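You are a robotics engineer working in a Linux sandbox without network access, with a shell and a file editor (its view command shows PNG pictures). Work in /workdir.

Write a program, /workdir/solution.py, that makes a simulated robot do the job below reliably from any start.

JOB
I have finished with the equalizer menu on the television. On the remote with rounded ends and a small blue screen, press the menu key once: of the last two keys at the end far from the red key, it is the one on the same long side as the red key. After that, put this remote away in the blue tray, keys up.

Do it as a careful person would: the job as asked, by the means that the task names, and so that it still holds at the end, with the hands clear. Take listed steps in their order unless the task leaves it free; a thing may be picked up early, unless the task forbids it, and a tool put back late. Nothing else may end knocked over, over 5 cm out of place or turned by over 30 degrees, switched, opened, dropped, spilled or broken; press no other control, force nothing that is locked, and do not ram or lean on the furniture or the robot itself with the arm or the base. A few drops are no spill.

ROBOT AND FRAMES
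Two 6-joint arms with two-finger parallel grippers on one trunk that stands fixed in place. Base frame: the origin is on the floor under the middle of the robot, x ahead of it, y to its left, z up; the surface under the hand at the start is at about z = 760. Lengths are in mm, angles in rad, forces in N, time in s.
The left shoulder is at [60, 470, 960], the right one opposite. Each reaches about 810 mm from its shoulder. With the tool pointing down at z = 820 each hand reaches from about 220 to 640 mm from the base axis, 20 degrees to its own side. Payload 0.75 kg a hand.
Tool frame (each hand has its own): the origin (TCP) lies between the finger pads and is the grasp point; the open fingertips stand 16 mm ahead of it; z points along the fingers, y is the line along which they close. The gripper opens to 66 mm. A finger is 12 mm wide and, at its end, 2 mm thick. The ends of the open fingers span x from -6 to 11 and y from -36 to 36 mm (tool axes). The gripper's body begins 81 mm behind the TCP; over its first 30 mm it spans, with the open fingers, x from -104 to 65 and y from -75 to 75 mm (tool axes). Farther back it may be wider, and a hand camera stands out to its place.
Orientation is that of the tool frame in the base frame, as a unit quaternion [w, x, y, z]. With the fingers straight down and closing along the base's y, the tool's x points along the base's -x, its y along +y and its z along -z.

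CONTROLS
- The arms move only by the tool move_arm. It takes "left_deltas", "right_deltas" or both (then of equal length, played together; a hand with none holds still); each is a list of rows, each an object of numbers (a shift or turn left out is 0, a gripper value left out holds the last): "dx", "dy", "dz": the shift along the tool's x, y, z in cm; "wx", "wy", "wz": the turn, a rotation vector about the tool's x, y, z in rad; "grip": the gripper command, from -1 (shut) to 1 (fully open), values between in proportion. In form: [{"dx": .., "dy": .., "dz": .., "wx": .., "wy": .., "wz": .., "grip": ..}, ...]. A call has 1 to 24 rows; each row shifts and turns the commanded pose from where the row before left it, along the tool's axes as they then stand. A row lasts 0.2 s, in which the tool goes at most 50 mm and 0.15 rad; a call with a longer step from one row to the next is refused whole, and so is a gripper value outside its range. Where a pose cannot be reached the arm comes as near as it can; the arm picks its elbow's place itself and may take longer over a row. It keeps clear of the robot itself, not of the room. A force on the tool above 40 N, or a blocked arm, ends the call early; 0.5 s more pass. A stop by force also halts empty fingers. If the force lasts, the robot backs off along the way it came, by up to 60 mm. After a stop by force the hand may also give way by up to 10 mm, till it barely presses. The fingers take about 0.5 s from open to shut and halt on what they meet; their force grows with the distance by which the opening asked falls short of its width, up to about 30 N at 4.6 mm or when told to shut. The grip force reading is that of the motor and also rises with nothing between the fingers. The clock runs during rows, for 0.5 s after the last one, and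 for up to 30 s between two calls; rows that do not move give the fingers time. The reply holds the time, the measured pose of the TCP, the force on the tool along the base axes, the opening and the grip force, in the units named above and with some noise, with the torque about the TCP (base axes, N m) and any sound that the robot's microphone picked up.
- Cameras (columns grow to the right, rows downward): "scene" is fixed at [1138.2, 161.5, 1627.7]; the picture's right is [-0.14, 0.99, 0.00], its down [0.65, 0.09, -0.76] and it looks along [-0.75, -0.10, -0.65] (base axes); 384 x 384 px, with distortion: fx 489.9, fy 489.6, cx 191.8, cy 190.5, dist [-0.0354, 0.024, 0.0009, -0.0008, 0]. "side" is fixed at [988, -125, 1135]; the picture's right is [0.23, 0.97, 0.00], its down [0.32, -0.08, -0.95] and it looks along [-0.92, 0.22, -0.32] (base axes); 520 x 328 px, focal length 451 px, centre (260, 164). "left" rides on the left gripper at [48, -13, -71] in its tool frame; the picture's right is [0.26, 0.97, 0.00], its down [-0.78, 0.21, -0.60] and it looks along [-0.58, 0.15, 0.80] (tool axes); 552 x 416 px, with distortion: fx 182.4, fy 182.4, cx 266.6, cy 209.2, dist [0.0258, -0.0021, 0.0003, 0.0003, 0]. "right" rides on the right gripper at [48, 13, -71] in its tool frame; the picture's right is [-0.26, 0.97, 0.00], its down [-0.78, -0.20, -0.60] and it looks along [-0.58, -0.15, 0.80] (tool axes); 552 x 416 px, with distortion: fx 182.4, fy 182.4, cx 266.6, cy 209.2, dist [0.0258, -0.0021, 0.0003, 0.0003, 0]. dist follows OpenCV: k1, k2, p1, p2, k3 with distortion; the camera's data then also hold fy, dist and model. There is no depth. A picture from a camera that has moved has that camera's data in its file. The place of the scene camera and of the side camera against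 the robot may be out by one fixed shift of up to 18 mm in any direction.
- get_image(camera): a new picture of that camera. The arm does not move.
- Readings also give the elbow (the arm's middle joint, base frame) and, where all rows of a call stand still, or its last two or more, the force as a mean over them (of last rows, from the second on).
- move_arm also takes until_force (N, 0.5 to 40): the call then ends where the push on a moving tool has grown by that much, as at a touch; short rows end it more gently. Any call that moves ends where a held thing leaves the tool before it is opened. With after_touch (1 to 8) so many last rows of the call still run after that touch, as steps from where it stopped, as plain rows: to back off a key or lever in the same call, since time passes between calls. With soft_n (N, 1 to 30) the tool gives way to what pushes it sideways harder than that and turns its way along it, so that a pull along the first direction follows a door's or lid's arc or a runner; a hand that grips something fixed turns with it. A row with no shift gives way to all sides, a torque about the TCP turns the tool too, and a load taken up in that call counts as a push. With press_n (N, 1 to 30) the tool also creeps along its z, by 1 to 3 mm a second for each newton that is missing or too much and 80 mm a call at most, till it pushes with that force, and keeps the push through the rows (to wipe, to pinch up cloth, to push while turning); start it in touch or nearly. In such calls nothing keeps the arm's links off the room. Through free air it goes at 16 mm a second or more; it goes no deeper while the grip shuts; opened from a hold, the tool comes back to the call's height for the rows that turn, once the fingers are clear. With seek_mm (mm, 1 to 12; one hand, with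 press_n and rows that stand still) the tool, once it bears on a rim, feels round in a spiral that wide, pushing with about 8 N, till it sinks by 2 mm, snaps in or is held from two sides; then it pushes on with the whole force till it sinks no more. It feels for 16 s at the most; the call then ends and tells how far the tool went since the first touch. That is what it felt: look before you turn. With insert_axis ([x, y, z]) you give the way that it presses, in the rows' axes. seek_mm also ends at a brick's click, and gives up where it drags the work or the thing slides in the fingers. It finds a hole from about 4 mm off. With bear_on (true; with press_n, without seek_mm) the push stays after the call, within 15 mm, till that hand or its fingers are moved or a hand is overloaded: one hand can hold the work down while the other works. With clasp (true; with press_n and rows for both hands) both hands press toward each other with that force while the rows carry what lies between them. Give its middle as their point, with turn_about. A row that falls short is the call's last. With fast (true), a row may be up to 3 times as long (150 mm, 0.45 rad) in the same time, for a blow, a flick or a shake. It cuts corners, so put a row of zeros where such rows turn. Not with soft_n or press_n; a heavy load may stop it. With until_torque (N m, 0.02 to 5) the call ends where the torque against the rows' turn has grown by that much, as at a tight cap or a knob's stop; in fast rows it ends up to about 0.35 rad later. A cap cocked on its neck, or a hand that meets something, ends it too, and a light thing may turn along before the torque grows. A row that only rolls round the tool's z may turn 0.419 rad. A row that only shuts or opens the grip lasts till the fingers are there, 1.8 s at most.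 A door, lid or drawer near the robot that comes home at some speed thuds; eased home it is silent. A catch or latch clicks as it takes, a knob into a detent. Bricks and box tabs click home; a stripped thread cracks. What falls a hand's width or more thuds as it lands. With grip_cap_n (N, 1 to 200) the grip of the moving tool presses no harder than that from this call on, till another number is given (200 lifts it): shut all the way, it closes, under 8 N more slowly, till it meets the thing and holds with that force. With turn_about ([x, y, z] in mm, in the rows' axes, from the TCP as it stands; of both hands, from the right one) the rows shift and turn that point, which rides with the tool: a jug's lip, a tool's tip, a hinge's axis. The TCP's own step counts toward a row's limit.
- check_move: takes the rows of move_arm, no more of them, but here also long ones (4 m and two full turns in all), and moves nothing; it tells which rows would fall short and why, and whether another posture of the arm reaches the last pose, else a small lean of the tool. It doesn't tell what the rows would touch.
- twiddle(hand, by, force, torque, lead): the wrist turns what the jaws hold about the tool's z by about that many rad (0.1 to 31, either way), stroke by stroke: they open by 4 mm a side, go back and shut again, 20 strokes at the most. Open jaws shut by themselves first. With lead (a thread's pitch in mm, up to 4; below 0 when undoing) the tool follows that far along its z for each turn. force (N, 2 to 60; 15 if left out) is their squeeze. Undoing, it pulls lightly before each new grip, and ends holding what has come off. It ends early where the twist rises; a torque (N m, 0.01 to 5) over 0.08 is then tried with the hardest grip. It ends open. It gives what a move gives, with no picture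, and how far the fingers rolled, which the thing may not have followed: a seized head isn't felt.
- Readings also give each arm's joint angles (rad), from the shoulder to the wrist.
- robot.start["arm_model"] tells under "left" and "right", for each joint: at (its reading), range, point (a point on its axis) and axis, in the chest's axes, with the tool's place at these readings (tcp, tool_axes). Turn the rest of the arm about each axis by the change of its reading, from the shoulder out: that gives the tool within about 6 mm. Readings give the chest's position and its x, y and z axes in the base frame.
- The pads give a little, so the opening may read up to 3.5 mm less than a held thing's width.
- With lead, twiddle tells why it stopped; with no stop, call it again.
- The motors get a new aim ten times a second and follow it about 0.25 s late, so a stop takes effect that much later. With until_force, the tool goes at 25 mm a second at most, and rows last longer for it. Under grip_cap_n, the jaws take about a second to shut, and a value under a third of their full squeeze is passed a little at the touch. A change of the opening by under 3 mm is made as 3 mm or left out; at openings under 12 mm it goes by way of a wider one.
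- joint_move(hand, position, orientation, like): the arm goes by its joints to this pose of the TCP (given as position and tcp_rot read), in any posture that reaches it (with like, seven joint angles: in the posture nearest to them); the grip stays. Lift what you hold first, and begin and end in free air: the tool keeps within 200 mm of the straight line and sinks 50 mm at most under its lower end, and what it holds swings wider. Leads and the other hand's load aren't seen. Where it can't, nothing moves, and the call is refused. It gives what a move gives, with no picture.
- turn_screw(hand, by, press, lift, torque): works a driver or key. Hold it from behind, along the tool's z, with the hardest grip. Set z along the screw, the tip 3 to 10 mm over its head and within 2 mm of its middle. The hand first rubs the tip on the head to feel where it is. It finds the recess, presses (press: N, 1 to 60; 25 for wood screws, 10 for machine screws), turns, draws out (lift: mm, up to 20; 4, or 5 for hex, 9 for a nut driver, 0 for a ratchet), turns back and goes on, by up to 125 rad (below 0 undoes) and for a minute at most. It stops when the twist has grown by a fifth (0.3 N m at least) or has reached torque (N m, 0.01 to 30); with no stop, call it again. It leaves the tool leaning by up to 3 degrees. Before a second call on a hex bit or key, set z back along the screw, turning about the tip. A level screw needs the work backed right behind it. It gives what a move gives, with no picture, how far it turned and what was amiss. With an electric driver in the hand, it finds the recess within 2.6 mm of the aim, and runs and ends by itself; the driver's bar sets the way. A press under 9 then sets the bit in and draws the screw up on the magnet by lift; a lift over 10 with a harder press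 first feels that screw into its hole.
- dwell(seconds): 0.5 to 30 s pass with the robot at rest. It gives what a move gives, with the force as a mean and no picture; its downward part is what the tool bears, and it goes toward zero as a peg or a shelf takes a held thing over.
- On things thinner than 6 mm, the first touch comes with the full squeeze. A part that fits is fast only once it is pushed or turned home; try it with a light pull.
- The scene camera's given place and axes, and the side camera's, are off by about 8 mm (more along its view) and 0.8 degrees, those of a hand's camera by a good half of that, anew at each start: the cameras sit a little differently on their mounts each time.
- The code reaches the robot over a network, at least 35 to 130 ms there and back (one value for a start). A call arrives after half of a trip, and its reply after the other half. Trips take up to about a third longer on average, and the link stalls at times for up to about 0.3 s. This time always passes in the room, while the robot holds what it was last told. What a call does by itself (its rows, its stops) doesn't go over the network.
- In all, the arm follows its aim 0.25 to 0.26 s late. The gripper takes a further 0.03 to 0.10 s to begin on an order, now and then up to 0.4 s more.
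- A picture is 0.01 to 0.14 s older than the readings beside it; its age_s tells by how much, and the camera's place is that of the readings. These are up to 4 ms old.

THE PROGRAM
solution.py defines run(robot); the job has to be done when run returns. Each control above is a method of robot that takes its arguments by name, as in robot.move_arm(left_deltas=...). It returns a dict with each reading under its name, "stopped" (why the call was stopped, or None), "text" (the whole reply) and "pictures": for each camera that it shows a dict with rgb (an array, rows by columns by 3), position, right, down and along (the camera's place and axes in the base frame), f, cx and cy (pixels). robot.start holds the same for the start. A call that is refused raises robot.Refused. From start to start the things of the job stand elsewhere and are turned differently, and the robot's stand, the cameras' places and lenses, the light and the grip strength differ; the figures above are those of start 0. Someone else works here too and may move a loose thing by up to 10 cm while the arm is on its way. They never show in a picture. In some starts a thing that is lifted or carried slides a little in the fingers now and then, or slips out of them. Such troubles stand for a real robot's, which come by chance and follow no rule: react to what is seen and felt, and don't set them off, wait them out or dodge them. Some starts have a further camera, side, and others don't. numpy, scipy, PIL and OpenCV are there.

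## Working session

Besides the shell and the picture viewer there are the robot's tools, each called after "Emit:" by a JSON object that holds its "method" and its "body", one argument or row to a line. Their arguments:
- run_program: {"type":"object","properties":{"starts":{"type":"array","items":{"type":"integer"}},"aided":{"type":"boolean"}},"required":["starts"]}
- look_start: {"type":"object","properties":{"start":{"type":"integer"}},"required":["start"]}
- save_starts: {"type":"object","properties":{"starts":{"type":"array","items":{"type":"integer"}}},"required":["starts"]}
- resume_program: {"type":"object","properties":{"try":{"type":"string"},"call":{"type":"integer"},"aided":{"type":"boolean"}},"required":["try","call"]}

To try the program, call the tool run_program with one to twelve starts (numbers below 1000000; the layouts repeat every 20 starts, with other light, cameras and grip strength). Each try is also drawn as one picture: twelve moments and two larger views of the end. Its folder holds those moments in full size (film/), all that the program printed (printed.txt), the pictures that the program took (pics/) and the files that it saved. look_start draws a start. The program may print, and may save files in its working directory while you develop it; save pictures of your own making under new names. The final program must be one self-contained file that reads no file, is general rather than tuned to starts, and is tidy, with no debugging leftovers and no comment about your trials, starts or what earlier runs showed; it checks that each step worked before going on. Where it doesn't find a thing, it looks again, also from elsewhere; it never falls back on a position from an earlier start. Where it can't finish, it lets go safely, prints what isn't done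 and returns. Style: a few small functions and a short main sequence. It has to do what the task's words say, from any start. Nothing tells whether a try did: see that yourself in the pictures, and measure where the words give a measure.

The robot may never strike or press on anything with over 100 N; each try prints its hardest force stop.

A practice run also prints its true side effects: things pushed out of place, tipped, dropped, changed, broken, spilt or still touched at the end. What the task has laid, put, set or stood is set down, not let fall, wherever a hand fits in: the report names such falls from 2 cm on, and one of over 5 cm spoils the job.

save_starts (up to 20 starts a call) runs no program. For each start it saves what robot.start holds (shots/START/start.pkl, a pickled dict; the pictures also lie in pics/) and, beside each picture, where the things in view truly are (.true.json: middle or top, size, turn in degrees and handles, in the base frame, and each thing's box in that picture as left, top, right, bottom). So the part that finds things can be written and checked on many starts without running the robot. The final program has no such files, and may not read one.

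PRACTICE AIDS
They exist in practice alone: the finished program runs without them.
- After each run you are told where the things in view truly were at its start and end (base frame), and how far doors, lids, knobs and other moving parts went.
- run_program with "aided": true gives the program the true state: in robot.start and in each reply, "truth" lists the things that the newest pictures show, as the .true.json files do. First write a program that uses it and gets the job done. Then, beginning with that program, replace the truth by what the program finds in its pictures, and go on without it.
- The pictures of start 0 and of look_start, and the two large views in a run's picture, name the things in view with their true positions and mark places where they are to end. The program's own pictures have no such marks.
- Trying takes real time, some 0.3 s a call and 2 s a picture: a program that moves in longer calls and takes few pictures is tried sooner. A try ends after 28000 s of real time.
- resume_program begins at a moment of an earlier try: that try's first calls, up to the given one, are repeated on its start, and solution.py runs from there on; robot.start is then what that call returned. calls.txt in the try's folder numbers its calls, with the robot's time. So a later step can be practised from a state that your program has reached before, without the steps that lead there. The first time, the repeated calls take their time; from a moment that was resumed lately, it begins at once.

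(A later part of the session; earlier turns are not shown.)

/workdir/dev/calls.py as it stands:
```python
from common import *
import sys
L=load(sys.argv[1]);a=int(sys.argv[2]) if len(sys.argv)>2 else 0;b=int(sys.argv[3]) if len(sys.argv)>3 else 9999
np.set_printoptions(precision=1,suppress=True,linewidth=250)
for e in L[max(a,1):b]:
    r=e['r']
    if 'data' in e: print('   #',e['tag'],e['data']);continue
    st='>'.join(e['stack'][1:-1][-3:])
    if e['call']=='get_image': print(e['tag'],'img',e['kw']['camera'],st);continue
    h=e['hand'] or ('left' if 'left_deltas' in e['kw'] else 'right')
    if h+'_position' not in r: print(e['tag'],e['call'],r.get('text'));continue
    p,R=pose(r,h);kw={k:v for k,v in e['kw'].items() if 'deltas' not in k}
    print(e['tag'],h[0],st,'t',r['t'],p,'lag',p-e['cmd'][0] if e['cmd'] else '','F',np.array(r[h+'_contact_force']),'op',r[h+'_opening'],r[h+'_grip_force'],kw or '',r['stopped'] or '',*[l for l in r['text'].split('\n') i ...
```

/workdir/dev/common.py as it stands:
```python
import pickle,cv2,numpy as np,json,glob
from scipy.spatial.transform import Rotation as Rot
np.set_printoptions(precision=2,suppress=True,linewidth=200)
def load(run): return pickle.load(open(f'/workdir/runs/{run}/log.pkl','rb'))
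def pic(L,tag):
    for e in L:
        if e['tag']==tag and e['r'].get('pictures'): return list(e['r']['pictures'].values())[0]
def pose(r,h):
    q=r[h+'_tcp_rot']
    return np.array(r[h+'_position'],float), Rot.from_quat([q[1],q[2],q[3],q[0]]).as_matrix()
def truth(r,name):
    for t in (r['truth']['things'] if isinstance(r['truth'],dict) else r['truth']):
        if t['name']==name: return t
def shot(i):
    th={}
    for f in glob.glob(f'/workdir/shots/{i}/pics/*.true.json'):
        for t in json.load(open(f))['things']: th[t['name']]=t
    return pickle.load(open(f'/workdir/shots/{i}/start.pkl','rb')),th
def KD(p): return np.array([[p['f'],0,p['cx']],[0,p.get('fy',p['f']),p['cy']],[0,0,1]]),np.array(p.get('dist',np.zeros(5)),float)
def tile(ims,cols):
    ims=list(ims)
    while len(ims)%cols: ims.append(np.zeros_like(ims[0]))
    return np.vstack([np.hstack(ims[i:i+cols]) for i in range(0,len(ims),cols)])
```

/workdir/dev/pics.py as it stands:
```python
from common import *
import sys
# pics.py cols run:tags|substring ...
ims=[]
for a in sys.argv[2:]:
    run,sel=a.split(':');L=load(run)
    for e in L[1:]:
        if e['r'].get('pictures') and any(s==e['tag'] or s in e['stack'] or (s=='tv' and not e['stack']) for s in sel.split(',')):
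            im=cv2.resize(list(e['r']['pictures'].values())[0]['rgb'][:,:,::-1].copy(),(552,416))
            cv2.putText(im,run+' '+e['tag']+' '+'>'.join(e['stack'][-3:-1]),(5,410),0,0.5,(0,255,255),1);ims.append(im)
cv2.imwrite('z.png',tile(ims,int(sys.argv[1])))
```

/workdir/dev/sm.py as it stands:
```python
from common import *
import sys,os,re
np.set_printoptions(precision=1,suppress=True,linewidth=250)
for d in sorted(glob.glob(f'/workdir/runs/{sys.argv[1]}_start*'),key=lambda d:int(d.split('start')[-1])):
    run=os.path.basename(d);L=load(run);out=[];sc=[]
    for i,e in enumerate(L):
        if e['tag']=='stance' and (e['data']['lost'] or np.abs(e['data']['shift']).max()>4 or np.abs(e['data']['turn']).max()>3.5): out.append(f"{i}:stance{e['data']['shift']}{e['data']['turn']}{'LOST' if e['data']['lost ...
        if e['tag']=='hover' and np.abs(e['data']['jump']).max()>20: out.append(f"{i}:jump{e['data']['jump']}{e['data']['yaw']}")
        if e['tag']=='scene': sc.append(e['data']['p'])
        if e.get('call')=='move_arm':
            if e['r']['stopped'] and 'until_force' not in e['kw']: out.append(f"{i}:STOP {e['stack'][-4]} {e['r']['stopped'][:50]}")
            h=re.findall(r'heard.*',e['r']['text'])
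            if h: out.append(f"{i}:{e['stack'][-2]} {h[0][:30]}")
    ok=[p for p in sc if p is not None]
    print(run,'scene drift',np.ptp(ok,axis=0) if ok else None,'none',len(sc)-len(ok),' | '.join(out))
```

Emit:
{"method": "run_program", "body": {
  "starts": [101,102,103,104,107,108,109,115,118,116]
}}

```text
start 101: the program ran to its end; ended at 57 s after 51 calls; force stops 0; side effects: none; picture: runs/011_start101/film.png
truly, at the start (base frame, mm): universal remote menu key middle [341.0, -120.0, 779.0], slid to -0.0 (shut 0.0, open 1.0); universal remote middle [339.0, -55.0, 769.0], turned 14.0 degrees; blue parts tray top [380.0, 180.0, 764.0], turned 0.0 degrees; parts tray middle [380.0, 180.0, 785.0], turned 0.0 degrees; universal remote quieter key middle [335.0, -101.0, 779.0], slid to -0.0 (shut 0.0, open 1.0); universal remote mute key middle [367.0, -114.0, 779.0], slid to -0.0 (shut 0.0, open 1.0); universal remote down key middle [349.0, -98.0, 779.0], slid to -0.0 (shut 0.0, open 1.0); universal remote left key middle [331.0, -86.0, 779.0], slid to -0.0 (shut 0.0, open 1.0); universal remote louder key middle [364.0, -94.0, 779.0], slid to -0.0 (shut 0.0, open 1.0); universal remote right key middle [360.0, -79.0, 779.0], slid to -0.0 (shut 0.0, open 1.0); universal remote aspect key middle [327.0, -70.0, 779.0], slid to -0.0 (shut 0.0, open 1.0); universal remote up key middle [342.0, -67.0, 779.0], slid to -0.0 (shut 0.0, open 1.0); universal remote av key middle [356.0, -63.0, 779.0], slid to -0.0 (shut 0.0, open 1.0); universal remote source key middle [335.0, 18.0, 779.0], slid to -0.0 (shut 0.0, open 1.0); power adapter middle [598.0, 204.0, 811.0], turned -78.0 degrees; universal remote power key middle [309.0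, 12.0, 779.0], slid to -0.0 (shut 0.0, open 1.0)
truly, at the end (base frame, mm): universal remote menu key middle [376.0, 106.0, 783.0], slid to -0.0 (shut 0.0, open 1.0); universal remote middle [388.0, 170.0, 773.0], turned 1.0 degrees; blue parts tray top [380.0, 180.0, 764.0], turned 0.0 degrees; universal remote power key middle [374.0, 242.0, 783.0], slid to -0.0 (shut 0.0, open 1.0); universal remote source key middle [400.0, 243.0, 783.0], slid to -0.0 (shut 0.0, open 1.0); universal remote up key middle [388.0, 158.0, 783.0], slid to -0.0 (shut 0.0, open 1.0); universal remote aspect key middle [373.0, 158.0, 783.0], slid to -0.0 (shut 0.0, open 1.0); universal remote av key middle [403.0, 159.0, 783.0], slid to -0.0 (shut 0.0, open 1.0); parts tray middle [380.0, 180.0, 785.0], turned 0.0 degrees; universal remote left key middle [373.0, 142.0, 783.0], slid to -0.0 (shut 0.0, open 1.0); universal remote right key middle [403.0, 143.0, 783.0], slid to -0.0 (shut 0.0, open 1.0); universal remote down key middle [389.0, 126.0, 783.0], slid to -0.0 (shut 0.0, open 1.0); universal remote quieter key middle [374.0, 126.0, 783.0], slid to -0.0 (shut 0.0, open 1.0); universal remote louder key middle [404.0, 127.0, 783.0], slid to -0.0 (shut 0.0, open 1.0); universal remote mute key middle [402.0, 107.0, 783.0], slid to -0.0 (shut 0.0, open 1.0); power adapter middle [598.0, 204.0, 811.0], turned -78.0 degrees
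truly, parts that move: universal remote menu key slides from 0 (shut) to 1 (open) mm: -0 at the start, -0 to -0 on the way, -0 at the end; universal remote quieter key slides from 0 (shut) to 1 (open) mm: -0 at the start, -0 to -0 on the way, -0 at the end; universal remote mute key slides from 0 (shut) to 1 (open) mm: -0 at the start, -0 to -0 on the way, -0 at the end; universal remote down key slides from 0 (shut) to 1 (open) mm: -0 at the start, -0 to -0 on the way, -0 at the end; universal remote left key slides from 0 (shut) to 1 (open) mm: -0 at the start, -0 to -0 on the way, -0 at the end; universal remote louder key slides from 0 (shut) to 1 (open) mm: -0 at the start, -0 to -0 on the way, -0 at the end; universal remote right key slides from 0 (shut) to 1 (open) mm: -0 at the start, -0 to -0 on the way, -0 at the end; universal remote aspect key slides from 0 (shut) to 1 (open) mm: -0 at the start, -0 to -0 on the way, -0 at the end
Done: the menu key is pressed once and the remote lies in the tray.

start 102: the program ran to its end; ended at 92 s after 78 calls; force stops 0; side effects: none; picture: runs/011_start102/film.png
truly, at the start (base frame, mm): universal remote menu key middle [335.0, -108.0, 779.0], slid to -0.0 (shut 0.0, open 1.0); universal remote middle [383.0, -64.0, 769.0], turned -36.0 degrees; blue parts tray top [430.0, 180.0, 764.0], turned 0.0 degrees; universal remote mute key middle [356.0, -124.0, 779.0], slid to -0.0 (shut 0.0, open 1.0); universal remote down key middle [357.0, -100.0, 779.0], slid to -0.0 (shut 0.0, open 1.0); universal remote quieter key middle [345.0, -91.0, 779.0], slid to -0.0 (shut 0.0, open 1.0); universal remote louder key middle [369.0, -109.0, 779.0], slid to -0.0 (shut 0.0, open 1.0);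 universal remote left key middle [354.0, -78.0, 779.0], slid to -0.0 (shut 0.0, open 1.0); universal remote right key middle [379.0, -96.0, 779.0], slid to -0.0 (shut 0.0, open 1.0); universal remote up key middle [376.0, -74.0, 779.0], slid to -0.0 (shut 0.0, open 1.0); universal remote aspect key middle [364.0, -65.0, 779.0], slid to -0.0 (shut 0.0, open 1.0); universal remote av key middle [388.0, -83.0, 779.0], slid to -0.0 (shut 0.0, open 1.0); universal remote power key middle [415.0, 2.0, 779.0], slid to -0.0 (shut 0.0, open 1.0); universal remote source key middle [436.0, -13.0, 779.0], slid to -0.0 (shut 0.0, open 1.0); parts tray middle [430.0, 180.0, 785.0], turned 0.0 degrees; light pen plug middle [536.0, -249.0, 767.0], turned 0.0 degrees
truly, at the end (base frame, mm): universal remote menu key middle [425.0, 113.0, 783.0], slid to -0.0 (shut 0.0, open 1.0); universal remote middle [436.0, 177.0, 773.0], turned 2.0 degrees; blue parts tray top [430.0, 180.0, 764.0], turned 0.0 degrees; universal remote power key middle [420.0, 249.0, 783.0], slid to -0.0 (shut 0.0, open 1.0); universal remote source key middle [446.0, 250.0, 783.0], slid to -0.0 (shut 0.0, open 1.0); universal remote up key middle [436.0, 165.0, 783.0], slid to -0.0 (shut 0.0, open 1.0); universal remote aspect key middle [421.0, 165.0, 783.0], slid to -0.0 (shut 0.0, open 1.0); universal remote av key middle [451.0, 166.0, 783.0], slid to -0.0 (shut 0.0, open 1.0); parts tray middle [430.0, 180.0, 785.0], turned 0.0 degrees; universal remote left key middle [422.0, 149.0, 783.0], slid to -0.0 (shut 0.0, open 1.0); universal remote right key middle [452.0, 150.0, 783.0], slid to -0.0 (shut 0.0, open 1.0); universal remote down key middle [438.0, 133.0, 783.0], slid to -0.0 (shut 0.0,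 open 1.0); universal remote quieter key middle [423.0, 133.0, 783.0], slid to -0.0 (shut 0.0, open 1.0); universal remote louder key middle [453.0, 134.0, 783.0], slid to -0.0 (shut 0.0, open 1.0); universal remote mute key middle [451.0, 114.0, 783.0], slid to -0.0 (shut 0.0, open 1.0); power adapter middle [648.0, 203.0, 811.0], turned -78.0 degrees
truly, parts that move: universal remote menu key slides from 0 (shut) to 1 (open) mm: -0 at the start, -0 to -0 on the way, -0 at the end; universal remote mute key slides from 0 (shut) to 1 (open) mm: -0 at the start, -0 to -0 on the way, -0 at the end; universal remote down key slides from 0 (shut) to 1 (open) mm: -0 at the start, -0 to -0 on the way, -0 at the end; universal remote quieter key slides from 0 (shut) to 1 (open) mm: -0 at the start, -0 to -0 on the way, -0 at the end; universal remote louder key slides from 0 (shut) to 1 (open) mm: -0 at the start, -0 to -0 on the way, -0 at the end; universal remote left key slides from 0 (shut) to 1 (open) mm: -0 at the start, -0 to -0 on the way, -0 at the end; universal remote right key slides from 0 (shut) to 1 (open) mm: -0 at the start, -0 to -0 on the way, -0 at the end; universal remote up key slides from 0 (shut) to 1 (open) mm: -0 at the start, -0 to -0 on the way, -0 at the end
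Done: the menu key is pressed once and the remote lies in the tray.

start 103: the program ran to its end; ended at 88 s after 76 calls; force stops 0; side effects: none; picture: runs/011_start103/film.png
truly, at the start (base frame, mm): universal remote menu key middle [443.0, -130.0, 779.0], slid to -0.0 (shut 0.0, open 1.0); universal remote middle [413.0, -72.0, 769.0], turned 39.0 degrees; blue parts tray top [480.0, 180.0, 764.0], turned 0.0 degrees; universal remote aspect key middle [409.0, -91.0, 779.0], slid to -0.0 (shut 0.0, open 1.0); universal remote left key middle [419.0, -103.0, 779.0], slid to -0.0 (shut 0.0, open 1.0); universal remote quieter key middle [429.0, -116.0, 779.0], slid to -0.0 (shut 0.0, open 1.0); universal remote up key middle [421.0, -81.0, 779.0], slid to -0.0 (shut 0.0, open 1.0); universal remote down key middle [441.0, -106.0, 779.0], slid to -0.0 (shut 0.0, open 1.0); universal remote av key middle [432.0, -72.0, 779.0], slid to -0.0 (shut 0.0, open 1.0); universal remote right key middle [442.0, -84.0, 779.0], slid to -0.0 (shut 0.0, open 1.0); universal remote power key middle [358.0, -24.0, 779.0], slid to -0.0 (shut 0.0, open 1.0); universal remote louder key middle [452.0, -97.0, 779.0], slid to -0.0 (shut 0.0, open 1.0); universal remote mute key middle [463.0, -113.0, 779.0], slid to -0.0 (shut 0.0, open 1.0); universal remote source key middle [378.0, -8.0, 779.0], slid to -0.0 (shut 0.0, open 1.0); parts tray middle [480.0, 180.0, 785.0], turned 0.0 degrees; light pen plug middle [586.0, -249.0, 767.0], turned 0.0 degrees
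truly, at the end (base frame, mm): universal remote menu key middle [489.0, 107.0, 783.0], slid to -0.0 (shut 0.0, open 1.0); universal remote middle [500.0, 172.0, 773.0], turned 2.0 degrees; blue parts tray top [480.0, 180.0, 764.0], turned 0.0 degrees; universal remote power key middle [484.0, 243.0, 783.0], slid to -0.0 (shut 0.0, open 1.0); universal remote source key middle [510.0, 244.0, 783.0], slid to -0.0 (shut 0.0, open 1.0); universal remote up key middle [500.0, 160.0, 783.0], slid to -0.0 (shut 0.0, open 1.0); universal remote aspect key middle [485.0, 159.0, 783.0], slid to -0.0 (shut 0.0, open 1.0); universal remote av key middle [515.0, 161.0, 783.0], slid to -0.0 (shut 0.0, open 1.0); parts tray middle [480.0, 180.0, 785.0], turned 0.0 degrees; universal remote left key middle [486.0, 143.0, 783.0], slid to -0.0 (shut 0.0, open 1.0); universal remote right key middle [516.0, 145.0, 783.0], slid to -0.0 (shut 0.0, open 1.0); universal remote down key middle [502.0, 128.0, 783.0], slid to -0.0 (shut 0.0, open 1.0); universal remote quieter key middle [487.0, 127.0, 783.0], slid to -0.0 (shut 0.0, open 1.0); universal remote louder key middle [517.0, 129.0, 783.0], slid to -0.0 (shut 0.0, open 1.0); universal remote mute key middle [515.0, 109.0, 783.0], slid to -0.0 (shut 0.0, open 1.0); power adapter middle [698.0, 204.0, 811.0], turned -78.0 degrees
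truly, parts that move: universal remote menu key slides from 0 (shut) to 1 (open) mm: -0 at the start, -0 to -0 on the way, -0 at the end; universal remote aspect key slides from 0 (shut) to 1 (open) mm: -0 at the start, -0 to -0 on the way, -0 at the end; universal remote left key slides from 0 (shut) to 1 (open) mm: -0 at the start, -0 to -0 on the way, -0 at the end; universal remote quieter key slides from 0 (shut) to 1 (open) mm: -0 at the start, -0 to -0 on the way, -0 at the end; universal remote up key slides from 0 (shut) to 1 (open) mm: -0 at the start, -0 to -0 on the way, -0 at the end; universal remote down key slides from 0 (shut) to 1 (open) mm: -0 at the start, -0 to -0 on the way, -0 at the end; universal remote av key slides from 0 (shut) to 1 (open) mm: -0 at the start, -0 to -0 on the way, -0 at the end; universal remote right key slides from 0 (shut) to 1 (open) mm: -0 at the start, -0 to -0 on the way, -0 at the end
Done: the menu key is pressed once and the remote lies in the tray.

start 104: the program ran to its end; ended at 81 s after 76 calls; force stops 0; side effects: none; picture: runs/011_start104/film.png
truly, at the start (base frame, mm): universal remote menu key middle [333.0, -198.0, 779.0], slid to -0.0 (shut 0.0, open 1.0); universal remote middle [349.0, -135.0, 769.0], turned -3.0 degrees; blue parts tray top [380.0, 180.0, 764.0], turned 0.0 degrees; universal remote mute key middle [359.0, -200.0, 779.0], slid to -0.0 (shut 0.0, open 1.0); universal remote louder key middle [362.0, -180.0, 779.0], slid to -0.0 (shut 0.0, open 1.0); universal remote down key middle [347.0, -179.0, 779.0], slid to -0.0 (shut 0.0, open 1.0); universal remote right key middle [363.0, -164.0, 779.0], slid to -0.0 (shut 0.0, open 1.0); universal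 remote quieter key middle [332.0, -178.0, 779.0], slid to -0.0 (shut 0.0, open 1.0); universal remote left key middle [333.0, -162.0, 779.0], slid to -0.0 (shut 0.0, open 1.0); universal remote av key middle [363.0, -148.0, 779.0], slid to -0.0 (shut 0.0, open 1.0); universal remote up key middle [348.0, -147.0, 779.0], slid to -0.0 (shut 0.0, open 1.0); universal remote aspect key middle [333.0, -146.0, 779.0], slid to -0.0 (shut 0.0, open 1.0); universal remote source key middle [365.0, -64.0, 779.0], slid to -0.0 (shut 0.0, open 1.0); universal remote power key middle [339.0, -63.0, 779.0], slid to -0.0 (shut 0.0, open 1.0); light pen plug middle [486.0, -249.0, 767.0], turned 0.0 degrees; light pen middle [526.0, -345.0, 767.0], turned -90.0 degrees
truly, at the end (base frame, mm): universal remote menu key middle [376.0, 120.0, 783.0], slid to -0.0 (shut 0.0, open 1.0); universal remote middle [388.0, 184.0, 773.0], turned 0.0 degrees; blue parts tray top [380.0, 180.0, 764.0], turned 0.0 degrees; universal remote power key middle [375.0, 256.0, 783.0], slid to -0.0 (shut 0.0, open 1.0); universal remote source key middle [401.0, 256.0, 783.0], slid to -0.0 (shut 0.0, open 1.0); universal remote up key middle [388.0, 172.0, 783.0], slid to -0.0 (shut 0.0, open 1.0); universal remote aspect key middle [373.0, 172.0, 783.0], slid to -0.0 (shut 0.0, open 1.0); universal remote av key middle [403.0, 172.0, 783.0], slid to -0.0 (shut 0.0, open 1.0); parts tray middle [380.0, 180.0, 785.0], turned 0.0 degrees; universal remote left key middle [374.0, 156.0, 783.0], slid to -0.0 (shut 0.0, open 1.0); universal remote right key middle [404.0, 156.0, 783.0], slid to -0.0 (shut 0.0, open 1.0); universal remote down key middle [389.0, 140.0, 783.0], slid to -0.0 (shut 0.0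, open 1.0); universal remote quieter key middle [374.0, 140.0, 783.0], slid to -0.0 (shut 0.0, open 1.0); universal remote louder key middle [404.0, 140.0, 783.0], slid to -0.0 (shut 0.0, open 1.0); universal remote mute key middle [402.0, 120.0, 783.0], slid to -0.0 (shut 0.0, open 1.0); power adapter middle [598.0, 203.0, 811.0], turned -78.0 degrees
truly, parts that move: universal remote menu key slides from 0 (shut) to 1 (open) mm: -0 at the start, -0 to -0 on the way, -0 at the end; universal remote mute key slides from 0 (shut) to 1 (open) mm: -0 at the start, -0 to -0 on the way, -0 at the end; universal remote louder key slides from 0 (shut) to 1 (open) mm: -0 at the start, -0 to -0 on the way, -0 at the end; universal remote down key slides from 0 (shut) to 1 (open) mm: -0 at the start, -0 to -0 on the way, -0 at the end; universal remote right key slides from 0 (shut) to 1 (open) mm: -0 at the start, -0 to -0 on the way, -0 at the end; universal remote quieter key slides from 0 (shut) to 1 (open) mm: -0 at the start, -0 to -0 on the way, -0 at the end; universal remote left key slides from 0 (shut) to 1 (open) mm: -0 at the start, -0 to -0 on the way, -0 at the end; universal remote av key slides from 0 (shut) to 1 (open) mm: -0 at the start, -0 to -0 on the way, -0 at the end
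Done: the menu key is pressed once and the remote lies in the tray.

start 107: the program ran to its end; ended at 54 s after 50 calls; force stops 0; side effects: none; picture: runs/011_start107/film.png
truly, at the start (base frame, mm): universal remote menu key middle [377.0, -85.0, 779.0], slid to -0.0 (shut 0.0, open 1.0); universal remote middle [386.0, -20.0, 769.0], turned 3.0 degrees; blue parts tray top [380.0, 230.0, 764.0], turned 0.0 degrees; universal remote left key middle [373.0, -49.0, 779.0], slid to -0.0 (shut 0.0, open 1.0); universal remote quieter key middle [374.0, -65.0, 779.0], slid to -0.0 (shut 0.0, open 1.0); universal remote aspect key middle [372.0, -33.0, 779.0], slid to -0.0 (shut 0.0, open 1.0); universal remote down key middle [389.0, -64.0, 779.0], slid to -0.0 (shut 0.0, open 1.0); universal remote up key middle [387.0, -32.0, 779.0], slid to -0.0 (shut 0.0, open 1.0); parts tray middle [380.0, 230.0, 785.0], turned 0.0 degrees; universal remote right key middle [403.0, -47.0, 779.0], slid to -0.0 (shut 0.0, open 1.0); universal remote louder key middle [404.0, -63.0, 779.0], slid to -0.0 (shut 0.0, open 1.0); universal remote av key middle [402.0, -31.0, 779.0], slid to -0.0 (shut 0.0, open 1.0); universal remote mute key middle [403.0, -83.0, 779.0], slid to -0.0 (shut 0.0, open 1.0); universal remote power key middle [369.0, 51.0, 779.0], slid to -0.0 (shut 0.0, open 1.0); universal remote source key middle [395.0, 53.0, 779.0], slid to -0.0 (shut 0.0, open 1.0); light pen plug middle [486.0, -199.0, 767.0], turned 0.0 degrees
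truly, at the end (base frame, mm): universal remote menu key middle [372.0, 161.0, 783.0], slid to -0.0 (shut 0.0, open 1.0); universal remote middle [384.0, 225.0, 773.0], turned 1.0 degrees; blue parts tray top [380.0, 230.0, 764.0], turned 0.0 degrees; universal remote power key middle [370.0, 297.0, 783.0], slid to -0.0 (shut 0.0, open 1.0); universal remote source key middle [396.0, 297.0, 783.0], slid to -0.0 (shut 0.0, open 1.0); universal remote up key middle [384.0, 213.0, 783.0], slid to -0.0 (shut 0.0, open 1.0); universal remote aspect key middle [369.0, 213.0, 783.0], slid to -0.0 (shut 0.0, open 1.0); universal remote av key middle [399.0, 213.0, 783.0], slid to -0.0 (shut 0.0, open 1.0); parts tray middle [380.0, 230.0, 785.0], turned 0.0 degrees; universal remote left key middle [369.0, 197.0, 783.0], slid to -0.0 (shut 0.0, open 1.0); universal remote right key middle [399.0, 197.0, 783.0], slid to -0.0 (shut 0.0, open 1.0); universal remote down key middle [384.0, 181.0, 783.0], slid to -0.0 (shut 0.0, open 1.0); universal remote quieter key middle [369.0, 181.0, 783.0], slid to -0.0 (shut 0.0, open 1.0); universal remote louder key middle [399.0, 181.0, 783.0], slid to -0.0 (shut 0.0, open 1.0); universal remote mute key middle [398.0, 161.0, 783.0], slid to -0.0 (shut 0.0, open 1.0); power adapter middle [598.0, 253.0, 811.0], turned -78.0 degrees
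truly, parts that move: universal remote menu key slides from 0 (shut) to 1 (open) mm: -0 at the start, -0 to -0 on the way, -0 at the end; universal remote left key slides from 0 (shut) to 1 (open) mm: -0 at the start, -0 to -0 on the way, -0 at the end; universal remote quieter key slides from 0 (shut) to 1 (open) mm: -0 at the start, -0 to -0 on the way, -0 at the end; universal remote aspect key slides from 0 (shut) to 1 (open) mm: -0 at the start, -0 to -0 on the way, -0 at the end; universal remote down key slides from 0 (shut) to 1 (open) mm: -0 at the start, -0 to -0 on the way, -0 at the end; universal remote up key slides from 0 (shut) to 1 (open) mm: -0 at the start, -0 to -0 on the way, -0 at the end; universal remote right key slides from 0 (shut) to 1 (open) mm: -0 at the start, -0 to -0 on the way, -0 at the end; universal remote louder key slides from 0 (shut) to 1 (open) mm: -0 at the start, -0 to -0 on the way, -0 at the end
Done: the menu key is pressed once and the remote lies in the tray.

start 108: the program ran to its end; ended at 87 s after 77 calls; force stops 0; side effects: none; picture: runs/011_start108/film.png
truly, at the start (base frame, mm): universal remote menu key middle [434.0, -223.0, 779.0], slid to -0.0 (shut 0.0, open 1.0); universal remote middle [428.0, -158.0, 769.0], turned 17.0 degrees; blue parts tray top [480.0, 180.0, 764.0], turned 0.0 degrees; universal remote power key middle [395.0, -93.0, 779.0], slid to -0.0 (shut 0.0, open 1.0); universal remote source key middle [419.0, -85.0, 779.0], slid to -0.0 (shut 0.0, open 1.0); parts tray middle [480.0, 180.0, 785.0], turned 0.0 degrees; universal remote aspect key middle [417.0, -174.0, 779.0], slid to -0.0 (shut 0.0, open 1.0); universal remote left key middle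 [422.0, -189.0, 779.0], slid to -0.0 (shut 0.0, open 1.0); universal remote quieter key middle [426.0, -205.0, 779.0], slid to -0.0 (shut 0.0, open 1.0); universal remote up key middle [431.0, -170.0, 779.0], slid to -0.0 (shut 0.0, open 1.0); universal remote av key middle [446.0, -165.0, 779.0], slid to -0.0 (shut 0.0, open 1.0); universal remote down key middle [441.0, -200.0, 779.0], slid to -0.0 (shut 0.0, open 1.0); universal remote right key middle [450.0, -181.0, 779.0], slid to -0.0 (shut 0.0, open 1.0); universal remote louder key middle [455.0, -196.0, 779.0], slid to -0.0 (shut 0.0, open 1.0); universal remote mute key middle [459.0, -216.0, 779.0], slid to -0.0 (shut 0.0, open 1.0); television plug middle [729.0, 76.0, 857.0], turned -78.0 degrees
truly, at the end (base frame, mm): universal remote menu key middle [474.0, 115.0, 783.0], slid to -0.0 (shut 0.0, open 1.0); universal remote middle [487.0, 179.0, 773.0], turned 0.0 degrees; blue parts tray top [480.0, 180.0, 764.0], turned 0.0 degrees; universal remote power key middle [474.0, 251.0, 783.0], slid to -0.0 (shut 0.0, open 1.0); universal remote source key middle [500.0, 251.0, 783.0], slid to -0.0 (shut 0.0, open 1.0); universal remote up key middle [487.0, 167.0, 783.0], slid to -0.0 (shut 0.0, open 1.0); universal remote aspect key middle [472.0, 167.0, 783.0], slid to -0.0 (shut 0.0, open 1.0); universal remote av key middle [502.0, 167.0, 783.0], slid to -0.0 (shut 0.0, open 1.0); parts tray middle [480.0, 180.0, 785.0], turned 0.0 degrees; universal remote left key middle [472.0, 151.0, 783.0], slid to -0.0 (shut 0.0, open 1.0); universal remote right key middle [502.0, 151.0, 783.0], slid to -0.0 (shut 0.0, open 1.0); universal remote down key middle [487.0, 135.0, 783.0], slid to -0.0 (shut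 0.0, open 1.0); universal remote quieter key middle [472.0, 135.0, 783.0], slid to -0.0 (shut 0.0, open 1.0); universal remote louder key middle [502.0, 135.0, 783.0], slid to -0.0 (shut 0.0, open 1.0); universal remote mute key middle [500.0, 115.0, 783.0], slid to -0.0 (shut 0.0, open 1.0); power adapter middle [698.0, 203.0, 811.0], turned -78.0 degrees
truly, parts that move: universal remote menu key slides from 0 (shut) to 1 (open) mm: -0 at the start, -0 to -0 on the way, -0 at the end; universal remote power key slides from 0 (shut) to 1 (open) mm: -0 at the start, -0 to -0 on the way, -0 at the end; universal remote source key slides from 0 (shut) to 1 (open) mm: -0 at the start, -0 to -0 on the way, -0 at the end; universal remote aspect key slides from 0 (shut) to 1 (open) mm: -0 at the start, -0 to -0 on the way, -0 at the end; universal remote left key slides from 0 (shut) to 1 (open) mm: -0 at the start, -0 to -0 on the way, -0 at the end; universal remote quieter key slides from 0 (shut) to 1 (open) mm: -0 at the start, -0 to -0 on the way, -0 at the end; universal remote up key slides from 0 (shut) to 1 (open) mm: -0 at the start, -0 to -0 on the way, -0 at the end; universal remote av key slides from 0 (shut) to 1 (open) mm: -0 at the start, -0 to -0 on the way, -0 at the end
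Done: the menu key is pressed once and the remote lies in the tray.

start 109: the program ran to its end; ended at 53 s after 50 calls; force stops 0; side effects: none; picture: runs/011_start109/film.png
truly, at the start (base frame, mm): universal remote menu key middle [367.0, -136.0, 779.0], slid to -0.0 (shut 0.0, open 1.0); universal remote middle [359.0, -71.0, 769.0], turned 18.0 degrees; blue parts tray top [380.0, 180.0, 764.0], turned 0.0 degrees; parts tray middle [380.0, 180.0, 785.0], turned 0.0 degrees; universal remote source key middle [349.0, 1.0, 779.0], slid to -0.0 (shut 0.0, open 1.0); universal remote power key middle [324.0, -7.0, 779.0], slid to -0.0 (shut 0.0, open 1.0); universal remote av key middle [377.0, -78.0, 779.0], slid to -0.0 (shut 0.0, open 1.0); universal remote up key middle [363.0, -82.0, 779.0], slid to -0.0 (shut 0.0, open 1.0); universal remote quieter key middle [358.0, -118.0, 779.0], slid to -0.0 (shut 0.0, open 1.0); universal remote aspect key middle [348.0, -87.0, 779.0], slid to -0.0 (shut 0.0, open 1.0); universal remote left key middle [353.0, -102.0, 779.0], slid to -0.0 (shut 0.0, open 1.0); universal remote down key middle [373.0, -113.0, 779.0], slid to -0.0 (shut 0.0, open 1.0); universal remote mute key middle [391.0, -128.0, 779.0], slid to -0.0 (shut 0.0, open 1.0); universal remote louder key middle [387.0, -108.0, 779.0], slid to -0.0 (shut 0.0, open 1.0); universal remote right key middle [382.0, -93.0, 779.0], slid to -0.0 (shut 0.0, open 1.0); power adapter middle [598.0, 203.0, 811.0], turned -78.0 degrees
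truly, at the end (base frame, mm): universal remote menu key middle [380.0, 106.0, 783.0], slid to -0.0 (shut 0.0, open 1.0); universal remote middle [391.0, 171.0, 773.0], turned 1.0 degrees; blue parts tray top [380.0, 180.0, 764.0], turned 0.0 degrees; universal remote power key middle [377.0, 242.0, 783.0], slid to -0.0 (shut 0.0, open 1.0); universal remote source key middle [402.0, 243.0, 783.0], slid to -0.0 (shut 0.0, open 1.0); parts tray middle [380.0, 180.0, 785.0], turned 0.0 degrees; universal remote up key middle [391.0, 159.0, 783.0], slid to -0.0 (shut 0.0, open 1.0); universal remote aspect key middle [376.0, 158.0, 783.0], slid to -0.0 (shut 0.0, open 1.0); universal remote av key middle [406.0, 159.0, 783.0], slid to -0.0 (shut 0.0, open 1.0); universal remote left key middle [377.0, 142.0, 783.0], slid to -0.0 (shut 0.0, open 1.0); universal remote right key middle [407.0, 143.0, 783.0], slid to -0.0 (shut 0.0, open 1.0); universal remote down key middle [392.0, 127.0, 783.0], slid to -0.0 (shut 0.0, open 1.0); universal remote quieter key middle [377.0, 126.0, 783.0], slid to -0.0 (shut 0.0, open 1.0); universal remote louder key middle [407.0, 127.0, 783.0], slid to -0.0 (shut 0.0, open 1.0); universal remote mute key middle [406.0, 107.0, 783.0], slid to -0.0 (shut 0.0, open 1.0); power adapter middle [598.0, 203.0, 811.0], turned -78.0 degrees
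truly, parts that move: universal remote menu key slides from 0 (shut) to 1 (open) mm: -0 at the start, -0 to -0 on the way, -0 at the end; universal remote source key slides from 0 (shut) to 1 (open) mm: -0 at the start, -0 to -0 on the way, -0 at the end; universal remote power key slides from 0 (shut) to 1 (open) mm: -0 at the start, -0 to -0 on the way, -0 at the end; universal remote av key slides from 0 (shut) to 1 (open) mm: -0 at the start, -0 to -0 on the way, -0 at the end; universal remote up key slides from 0 (shut) to 1 (open) mm: -0 at the start, -0 to -0 on the way, -0 at the end; universal remote quieter key slides from 0 (shut) to 1 (open) mm: -0 at the start, -0 to -0 on the way, -0 at the end; universal remote aspect key slides from 0 (shut) to 1 (open) mm: -0 at the start, -0 to -0 on the way, -0 at the end; universal remote left key slides from 0 (shut) to 1 (open) mm: -0 at the start, -0 to -0 on the way, -0 at the end
Done: the menu key is pressed once and the remote lies in the tray.

start 115: the program ran to its end; ended at 90 s after 79 calls; force stops 0; side effects: none; picture: runs/011_start115/film.png
truly, at the start (base frame, mm): universal remote menu key middle [383.0, -102.0, 779.0], slid to -0.0 (shut 0.0, open 1.0); universal remote middle [437.0, -65.0, 769.0], turned -44.0 degrees; blue parts tray top [430.0, 180.0, 764.0], turned 0.0 degrees; parts tray middle [430.0, 180.0, 785.0], turned 0.0 degrees; universal remote mute key middle [402.0, -120.0, 779.0], slid to -0.0 (shut 0.0, open 1.0); universal remote quieter key middle [396.0, -86.0, 779.0], slid to -0.0 (shut 0.0, open 1.0); universal remote down key middle [406.0, -97.0, 779.0], slid to -0.0 (shut 0.0, open 1.0); universal remote louder key middle [417.0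, -107.0, 779.0], slid to -0.0 (shut 0.0, open 1.0); universal remote left key middle [407.0, -75.0, 779.0], slid to -0.0 (shut 0.0, open 1.0); universal remote right key middle [428.0, -96.0, 779.0], slid to -0.0 (shut 0.0, open 1.0); universal remote aspect key middle [418.0, -63.0, 779.0], slid to -0.0 (shut 0.0, open 1.0); universal remote up key middle [429.0, -74.0, 779.0], slid to -0.0 (shut 0.0, open 1.0); universal remote av key middle [439.0, -84.0, 779.0], slid to -0.0 (shut 0.0, open 1.0); universal remote power key middle [478.0, -4.0, 779.0], slid to -0.0 (shut 0.0, open 1.0); universal remote source key middle [497.0, -23.0, 779.0], slid to -0.0 (shut 0.0, open 1.0); light pen plug middle [536.0, -249.0, 767.0], turned 0.0 degrees
truly, at the end (base frame, mm): universal remote menu key middle [435.0, 112.0, 783.0], slid to -0.0 (shut 0.0, open 1.0); universal remote middle [445.0, 177.0, 773.0], turned 3.0 degrees; blue parts tray top [430.0, 180.0, 764.0], turned 0.0 degrees; universal remote power key middle [428.0, 248.0, 783.0], slid to -0.0 (shut 0.0, open 1.0); universal remote source key middle [454.0, 249.0, 783.0], slid to -0.0 (shut 0.0, open 1.0); universal remote up key middle [445.0, 165.0, 783.0], slid to -0.0 (shut 0.0, open 1.0); universal remote aspect key middle [430.0, 164.0, 783.0], slid to -0.0 (shut 0.0, open 1.0); universal remote av key middle [460.0, 165.0, 783.0], slid to -0.0 (shut 0.0, open 1.0); parts tray middle [430.0, 180.0, 785.0], turned 0.0 degrees; universal remote left key middle [431.0, 148.0, 783.0], slid to -0.0 (shut 0.0, open 1.0); universal remote right key middle [461.0, 149.0, 783.0], slid to -0.0 (shut 0.0, open 1.0); universal remote down key middle [447.0, 133.0, 783.0], slid to -0.0 (shut 0.0, open 1.0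); universal remote quieter key middle [432.0, 132.0, 783.0], slid to -0.0 (shut 0.0, open 1.0); universal remote louder key middle [462.0, 133.0, 783.0], slid to -0.0 (shut 0.0, open 1.0); universal remote mute key middle [460.0, 113.0, 783.0], slid to -0.0 (shut 0.0, open 1.0); power adapter middle [648.0, 203.0, 811.0], turned -78.0 degrees
truly, parts that move: universal remote menu key slides from 0 (shut) to 1 (open) mm: -0 at the start, -0 to -0 on the way, -0 at the end; universal remote mute key slides from 0 (shut) to 1 (open) mm: -0 at the start, -0 to -0 on the way, -0 at the end; universal remote quieter key slides from 0 (shut) to 1 (open) mm: -0 at the start, -0 to -0 on the way, -0 at the end; universal remote down key slides from 0 (shut) to 1 (open) mm: -0 at the start, -0 to -0 on the way, -0 at the end; universal remote louder key slides from 0 (shut) to 1 (open) mm: -0 at the start, -0 to -0 on the way, -0 at the end; universal remote left key slides from 0 (shut) to 1 (open) mm: -0 at the start, -0 to -0 on the way, -0 at the end; universal remote right key slides from 0 (shut) to 1 (open) mm: -0 at the start, -0 to -0 on the way, -0 at the end; universal remote aspect key slides from 0 (shut) to 1 (open) mm: -0 at the start, -0 to -0 on the way, -0 at the end
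Done: the menu key is pressed once and the remote lies in the tray.

start 118: the program ran to its end; ended at 81 s after 74 calls; force stops 0; side effects: none; picture: runs/011_start118/film.png
truly, at the start (base frame, mm): universal remote menu key middle [421.0, -180.0, 779.0], slid to -0.0 (shut 0.0, open 1.0); universal remote middle [395.0, -120.0, 769.0], turned 35.0 degrees; blue parts tray top [480.0, 180.0, 764.0], turned 0.0 degrees; universal remote quieter key middle [408.0, -165.0, 779.0], slid to -0.0 (shut 0.0, open 1.0); universal remote left key middle [399.0, -152.0, 779.0], slid to -0.0 (shut 0.0, open 1.0); universal remote aspect key middle [390.0, -139.0, 779.0], slid to -0.0 (shut 0.0, open 1.0); universal remote down key middle [420.0, -156.0, 779.0], slid to -0.0 (shut 0.0, open 1.0); universal remote up key middle [402.0, -130.0, 779.0], slid to -0.0 (shut 0.0, open 1.0); universal remote mute key middle [442.0, -165.0, 779.0], slid to -0.0 (shut 0.0, open 1.0); universal remote louder key middle [433.0, -147.0, 779.0], slid to -0.0 (shut 0.0, open 1.0); universal remote right key middle [423.0, -134.0, 779.0], slid to -0.0 (shut 0.0, open 1.0); universal remote av key middle [414.0, -121.0, 779.0], slid to -0.0 (shut 0.0, open 1.0); universal remote source key middle [364.0, -54.0, 779.0], slid to -0.0 (shut 0.0, open 1.0); universal remote power key middle [343.0, -69.0, 779.0], slid to -0.0 (shut 0.0, open 1.0); parts tray middle [480.0, 180.0, 785.0], turned 0.0 degrees; light pen plug middle [586.0, -249.0, 767.0], turned 0.0 degrees
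truly, at the end (base frame, mm): universal remote menu key middle [476.0, 112.0, 783.0], slid to -0.0 (shut 0.0, open 1.0); universal remote middle [487.0, 176.0, 773.0], turned 2.0 degrees; blue parts tray top [480.0, 180.0, 764.0], turned 0.0 degrees; universal remote source key middle [498.0, 248.0, 783.0], slid to -0.0 (shut 0.0, open 1.0); universal remote power key middle [472.0, 248.0, 783.0], slid to -0.0 (shut 0.0, open 1.0); universal remote up key middle [488.0, 164.0, 783.0], slid to -0.0 (shut 0.0, open 1.0); universal remote av key middle [503.0, 165.0, 783.0], slid to -0.0 (shut 0.0, open 1.0); universal remote aspect key middle [473.0, 164.0, 783.0], slid to -0.0 (shut 0.0, open 1.0); parts tray middle [480.0, 180.0, 785.0], turned 0.0 degrees; universal remote right key middle [503.0, 149.0, 783.0], slid to -0.0 (shut 0.0, open 1.0); universal remote left key middle [473.0, 148.0, 783.0], slid to -0.0 (shut 0.0, open 1.0); universal remote down key middle [488.0, 132.0, 783.0], slid to -0.0 (shut 0.0, open 1.0); universal remote louder key middle [503.0, 133.0, 783.0], slid to -0.0 (shut 0.0, open 1.0); universal remote quieter key middle [473.0, 132.0, 783.0], slid to -0.0 (shut 0.0, open 1.0); universal remote mute key middle [502.0, 113.0, 783.0], slid to -0.0 (shut 0.0, open 1.0); power adapter middle [698.0, 203.0, 811.0], turned -78.0 degrees
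truly, parts that move: universal remote menu key slides from 0 (shut) to 1 (open) mm: -0 at the start, -0 to -0 on the way, -0 at the end; universal remote quieter key slides from 0 (shut) to 1 (open) mm: -0 at the start, -0 to -0 on the way, -0 at the end; universal remote left key slides from 0 (shut) to 1 (open) mm: -0 at the start, -0 to -0 on the way, -0 at the end; universal remote aspect key slides from 0 (shut) to 1 (open) mm: -0 at the start, -0 to -0 on the way, -0 at the end; universal remote down key slides from 0 (shut) to 1 (open) mm: -0 at the start, -0 to -0 on the way, -0 at the end; universal remote up key slides from 0 (shut) to 1 (open) mm: -0 at the start, -0 to -0 on the way, -0 at the end; universal remote mute key slides from 0 (shut) to 1 (open) mm: -0 at the start, -0 to -0 on the way, -0 at the end; universal remote louder key slides from 0 (shut) to 1 (open) mm: -0 at the start, -0 to -0 on the way, -0 at the end
Trying again: stopped in row 1 (right hand): the held thing left the tool; the commanded pose is now the measured one
Done: the menu key is pressed once and the remote lies in the tray.

start 116: the program ran to its end; ended at 117 s after 98 calls; force stops 0; side effects: none; picture: runs/011_start116/film.png
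truly, at the start (base frame, mm): universal remote menu key middle [375.0, -160.0, 779.0], slid to -0.0 (shut 0.0, open 1.0); universal remote middle [405.0, -102.0, 769.0], turned -16.0 degrees; blue parts tray top [430.0, 130.0, 764.0], turned 0.0 degrees; parts tray middle [430.0, 130.0, 785.0], turned 0.0 degrees; universal remote mute key middle [400.0, -167.0, 779.0], slid to -0.0 (shut 0.0, open 1.0); universal remote quieter key middle [379.0, -140.0, 779.0], slid to -0.0 (shut 0.0, open 1.0); universal remote down key middle [393.0, -144.0, 779.0], slid to -0.0 (shut 0.0, open 1.0); universal remote louder key middle [408.0, -148.0, 779.0], slid to -0.0 (shut 0.0, open 1.0); universal remote left key middle [383.0, -125.0, 779.0], slid to -0.0 (shut 0.0, open 1.0); universal remote right key middle [412.0, -133.0, 779.0], slid to -0.0 (shut 0.0, open 1.0); universal remote aspect key middle [387.0, -110.0, 779.0], slid to -0.0 (shut 0.0, open 1.0); universal remote up key middle [402.0, -114.0, 779.0], slid to -0.0 (shut 0.0, open 1.0); universal remote av key middle [416.0, -118.0, 779.0], slid to -0.0 (shut 0.0, open 1.0); universal remote power key middle [412.0, -29.0, 779.0], slid to -0.0 (shut 0.0, open 1.0); universal remote source key middle [437.0, -36.0, 779.0], slid to -0.0 (shut 0.0, open 1.0); light pen plug middle [536.0, -299.0, 767.0], turned 0.0 degrees
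truly, at the end (base frame, mm): universal remote menu key middle [414.0, 57.0, 783.0], slid to -0.0 (shut 0.0, open 1.0); universal remote middle [429.0, 120.0, 773.0], turned -2.0 degrees; blue parts tray top [430.0, 130.0, 764.0], turned 0.0 degrees; universal remote power key middle [419.0, 193.0, 783.0], slid to -0.0 (shut 0.0, open 1.0); universal remote source key middle [445.0, 192.0, 783.0], slid to -0.0 (shut 0.0, open 1.0); parts tray middle [430.0, 130.0, 785.0], turned 0.0 degrees; universal remote up key middle [429.0, 108.0, 783.0], slid to -0.0 (shut 0.0, open 1.0); universal remote aspect key middle [414.0, 109.0, 783.0], slid to -0.0 (shut 0.0, open 1.0); universal remote av key middle [443.0, 108.0, 783.0], slid to -0.0 (shut 0.0, open 1.0); universal remote left key middle [413.0, 93.0, 783.0], slid to -0.0 (shut 0.0, open 1.0); universal remote right key middle [443.0, 92.0, 783.0], slid to -0.0 (shut 0.0, open 1.0); universal remote down key middle [427.0, 76.0, 783.0], slid to -0.0 (shut 0.0, open 1.0); universal remote quieter key middle [412.0, 77.0, 783.0], slid to -0.0 (shut 0.0, open 1.0); universal remote louder key middle [442.0, 76.0, 783.0], slid to -0.0 (shut 0.0, open 1.0); universal remote mute key middle [440.0, 56.0, 783.0], slid to -0.0 (shut 0.0, open 1.0); power adapter middle [648.0, 153.0, 811.0], turned -78.0 degrees
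truly, parts that move: universal remote menu key slides from 0 (shut) to 1 (open) mm: -0 at the start, -0 to -0 on the way, -0 at the end; universal remote mute key slides from 0 (shut) to 1 (open) mm: -0 at the start, -0 to -0 on the way, -0 at the end; universal remote quieter key slides from 0 (shut) to 1 (open) mm: -0 at the start, -0 to -0 on the way, -0 at the end; universal remote down key slides from 0 (shut) to 1 (open) mm: -0 at the start, -0 to -0 on the way, -0 at the end; universal remote louder key slides from 0 (shut) to 1 (open) mm: -0 at the start, -0 to -0 on the way, -0 at the end; universal remote left key slides from 0 (shut) to 1 (open) mm: -0 at the start, -0 to -0 on the way, -0 at the end; universal remote right key slides from 0 (shut) to 1 (open) mm: -0 at the start, -0 to -0 on the way, -0 at the end; universal remote aspect key slides from 0 (shut) to 1 (open) mm: -0 at the start, -0 to -0 on the way, -0 at the end
Trying again: stopped in row 1 (right hand): the held thing left the tool; the commanded pose is now the measured one
Done: the menu key is pressed once and the remote lies in the tray.
```

```bash
cd /workdir/dev; python3 sm.py 011
```

```text
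011_start101 scene drift [1. 0.] none 0 18:tap heard: click
011_start102 scene drift [1. 0.] none 0 18:tap heard: click
011_start103 scene drift [0. 0.] none 0 17:tap heard: click
011_start104 scene drift [1. 1.] none 0 17:tap heard: click
011_start107 scene drift [2. 0.] none 0 17:tap heard: click
011_start108 scene drift [2. 0.] none 0 18:tap heard: click
011_start109 scene drift [1. 1.] none 0 17:tap heard: click
011_start115 scene drift [0. 1.] none 0 19:tap heard: click
011_start116 scene drift [1. 0.] none 0 17:tap heard: click | 41:STOP steer stopped in row 1 (right hand): the held thing left | 42:STOP withdraw stopped in row 1 (right hand): the held thing left | 69:stance[ 0.4  1.3 11.1][-1.6  0.8  0.3]
011_start118 scene drift [0. 1.] none 0 17:tap heard: click | 44:stance[-2.8  1.7 20.1][-4.2 -4.  -0.2] | 45:STOP set_down stopped in row 1 (right hand): the held thing left
```

```bash
cd /workdir/dev; python3 calls.py 011_start116 36 46 | cut -c1-200; python3 calls.py 011_start116 61 76 | cut -c1-200; echo; python3 calls.py 011_start118 36 54 | cut -c1-200; python3 pics.py 3 011_start116:stance_now 011_start118:stance_now
```

```text
36 img right pick_up>close_in>see_remote
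37 r pick_up>shift>play t 40.5 [410.3 -92.9 785.7] lag [2.8 2.6 8.2] F [3.8 4.1 5.5] op 66.0 0.1  
38 r hand_over>pick_up>grip t 42.0 [410.2 -93.2 784.7] lag [2.7 2.3 7.2] F [1.7 2.2 7.5] op 49.6 33.2  
39 r steer>move>play t 42.9 [407.  -97.  786.6] lag [ -3.4  -3.1 -11.2] F [-7.3 -7.1 -4.7] op 49.6 32.6  
40 r steer>move>play t 43.7 [404.2 -99.5 792.5] lag [ -6.2  -5.6 -23.8] F [ -2.2  -1.7 -11.2] op 49.6 32.6  
41 r steer>move>play t 45.6 [406.3 -99.1 811.2] lag [ -4.1  -5.2 -17.7] F [-2.1 -3.1 -0.2] op 0.0 23.1  stopped in row 1 (right hand): the held thing left the tool; the commanded pose is now the measu
42 r withdraw>shift>play t 46.9 [ 402.  -103.2  815. ] lag [  -7.3   -7.8 -105. ] F [-2.4 -3.7 -1.2] op 0.0 23.0  stopped in row 1 (right hand): the held thing left the tool; the commanded pose is now
43 r withdraw>shift>play t 48.3 [405.6 -99.7 901.1] lag [ -1.7  -2.8 -18.9] F [-2.  -2.8 -9.1] op 0.0 23.1  
44 r put_away>withdraw>grip t 49.6 [405.  -99.4 903.7] lag [ -2.3  -2.5 -16.3] F [ 7.4  7.5 -4.7] op 66.0 0.1  
45 img right put_away>find_remote>see_remote
61 img right pick_up>close_in>see_remote
62 r pick_up>shift>play t 65.2 [405.8 -99.5 785.6] lag [ 3.3  3.7 10.4] F [5.1 3.1 5.4] op 66.0 0.0  
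63 r hand_over>pick_up>grip t 66.8 [405.8 -99.5 785.2] lag [ 3.3  3.7 10. ] F [4.7 5.1 8.8] op 49.6 33.0  
64 r steer>move>play t 67.6 [ 401.7 -102.8  786.9] lag [-3.6 -1.8 -8.4] F [-5.1 -6.2 -5.8] op 49.6 33.0  
65 r steer>move>play t 68.4 [ 398.9 -105.4  794.4] lag [ -6.4  -4.4 -19.3] F [-2.5 -1.9 -9.8] op 50.6 0.0  
66 r steer>move>play t 69.8 [ 399.3 -105.2  805.3] lag [ -6.   -4.2 -19.2] F [  0.5  -0.2 -10.7] op 49.4 32.7  
67 r steer>move>play t 71.6 [321.9 -74.4 811.5] lag [  0.   -2.2 -13.1] F [14.  17.2 -8.4] op 49.4 32.7  
68 img right hand_over>stance_now>stance_now
   # stance {'shift': array([ 0.4,  1.3, 11.1]), 'turn': array([-1.6,  0.8,  0.3]), 'lost': False}
70 r set_down>move>play t 73.2 [321.5 -72.7 800.3] lag [-0.3 -1.9  3.7] F [-10.6 -15.6   0.3] op 49.4 33.2  
71 r hand_over>set_down>feel_down t 74.5 [322.1 -71.8 796.8] lag [ 0.3 -1.  32. ] F [-4.7 -7.7 -1. ] op 49.4 32.8 {'until_force': 6.5} stopped in row 3 (right hand): the force on the tool changed by a
72 r hand_over>set_down>feel_down t 75.8 [322.1 -71.6 796.8] lag [ 0.3 -0.8 28.3] F [-4.8 -6.  -0.9] op 49.4 33.3 {'until_force': 6.5} stopped in row 3 (right hand): the force on the tool changed by a
73 r set_down>withdraw>grip t 76.8 [321.7 -72.  797.1] lag [-0.1 -1.2  0.3] F [ -9.  -13.9   0.2] op 66.0 0.0  
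74 r withdraw>shift>play t 78.2 [321.9 -68.7 903.5] lag [ -0.1  -2.  -16.5] F [-1.5 -2.2 -9.6] op 66.0 0.1  
75 img right put_away>find_remote>see_remote

36 img right pick_up>close_in>see_remote
37 r pick_up>shift>play t 35.9 [ 385.4 -107.1  781.9] lag [5.7 1.1 8.4] F [2.7 2.6 4.9] op 65.9 0.1  
38 r hand_over>pick_up>grip t 37.4 [ 385.3 -107.   781.3] lag [5.6 1.2 7.8] F [7.7 7.4 7.7] op 49.6 23.9  
39 r steer>move>play t 38.1 [ 383.3 -112.2  783.9] lag [-3.2 -3.5 -9.6] F [-8.1 -7.3 -5.5] op 49.6 24.4  
40 r steer>move>play t 38.9 [ 381.7 -114.5  788.7] lag [ -4.8  -5.8 -22.1] F [ -1.9  -0.8 -11.4] op 49.6 24.2  
41 r steer>move>play t 39.7 [ 381.6 -114.3  802.1] lag [ -4.9  -5.6 -21.2] F [ -1.6  -1.5 -11.8] op 49.6 23.7  
42 r steer>move>play t 41.1 [365.  -33.9 821.3] lag [ 0.3 -4.   1.7] F [-14.1 -17.8   1.6] op 50.2 0.0  
43 img right hand_over>stance_now>stance_now
   # stance {'shift': array([-2.8,  1.7, 20.1]), 'turn': array([-4.2, -4. , -0.2]), 'lost': False}
45 r set_down>move>play t 42.5 [366.  -32.1 821.1] lag [ 4.5 -3.1 29.5] F [-4.2 -5.5 -1.8] op 0.0 18.6  stopped in row 1 (right hand): the held thing left the tool; the commanded pose is now the measu
46 r withdraw>shift>play t 43.6 [363.1 -35.1 902. ] lag [ -1.3  -3.7 -18. ] F [-0.2 -1.6 -8. ] op 0.0 18.5  
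47 r let_go>withdraw>grip t 44.8 [362.8 -35.2 903.9] lag [ -1.6  -3.8 -16.1] F [ 4.1  5.6 -5.3] op 65.9 0.0  
48 img right put_away>find_remote>see_remote
49 img scene find_tray>scene_tray>scene_tray
   # scene {'p': array([477., 180.])}
51 r travel>move>play t 49.9 [ 334.1 -327.2 1006.1] lag [ 4.1  1.8 -3.9] F [13.   6.6  2. ] op 65.9 0.2  
52 l travel>move>play t 51.4 [ 404.7  185.8 1011. ] lag [-2.3  5.4  1. ] F [-12.1  12.1  -6.4] op 65.9 0.0  
53 img left carry_to_tray>measure_tray>see_tray
```

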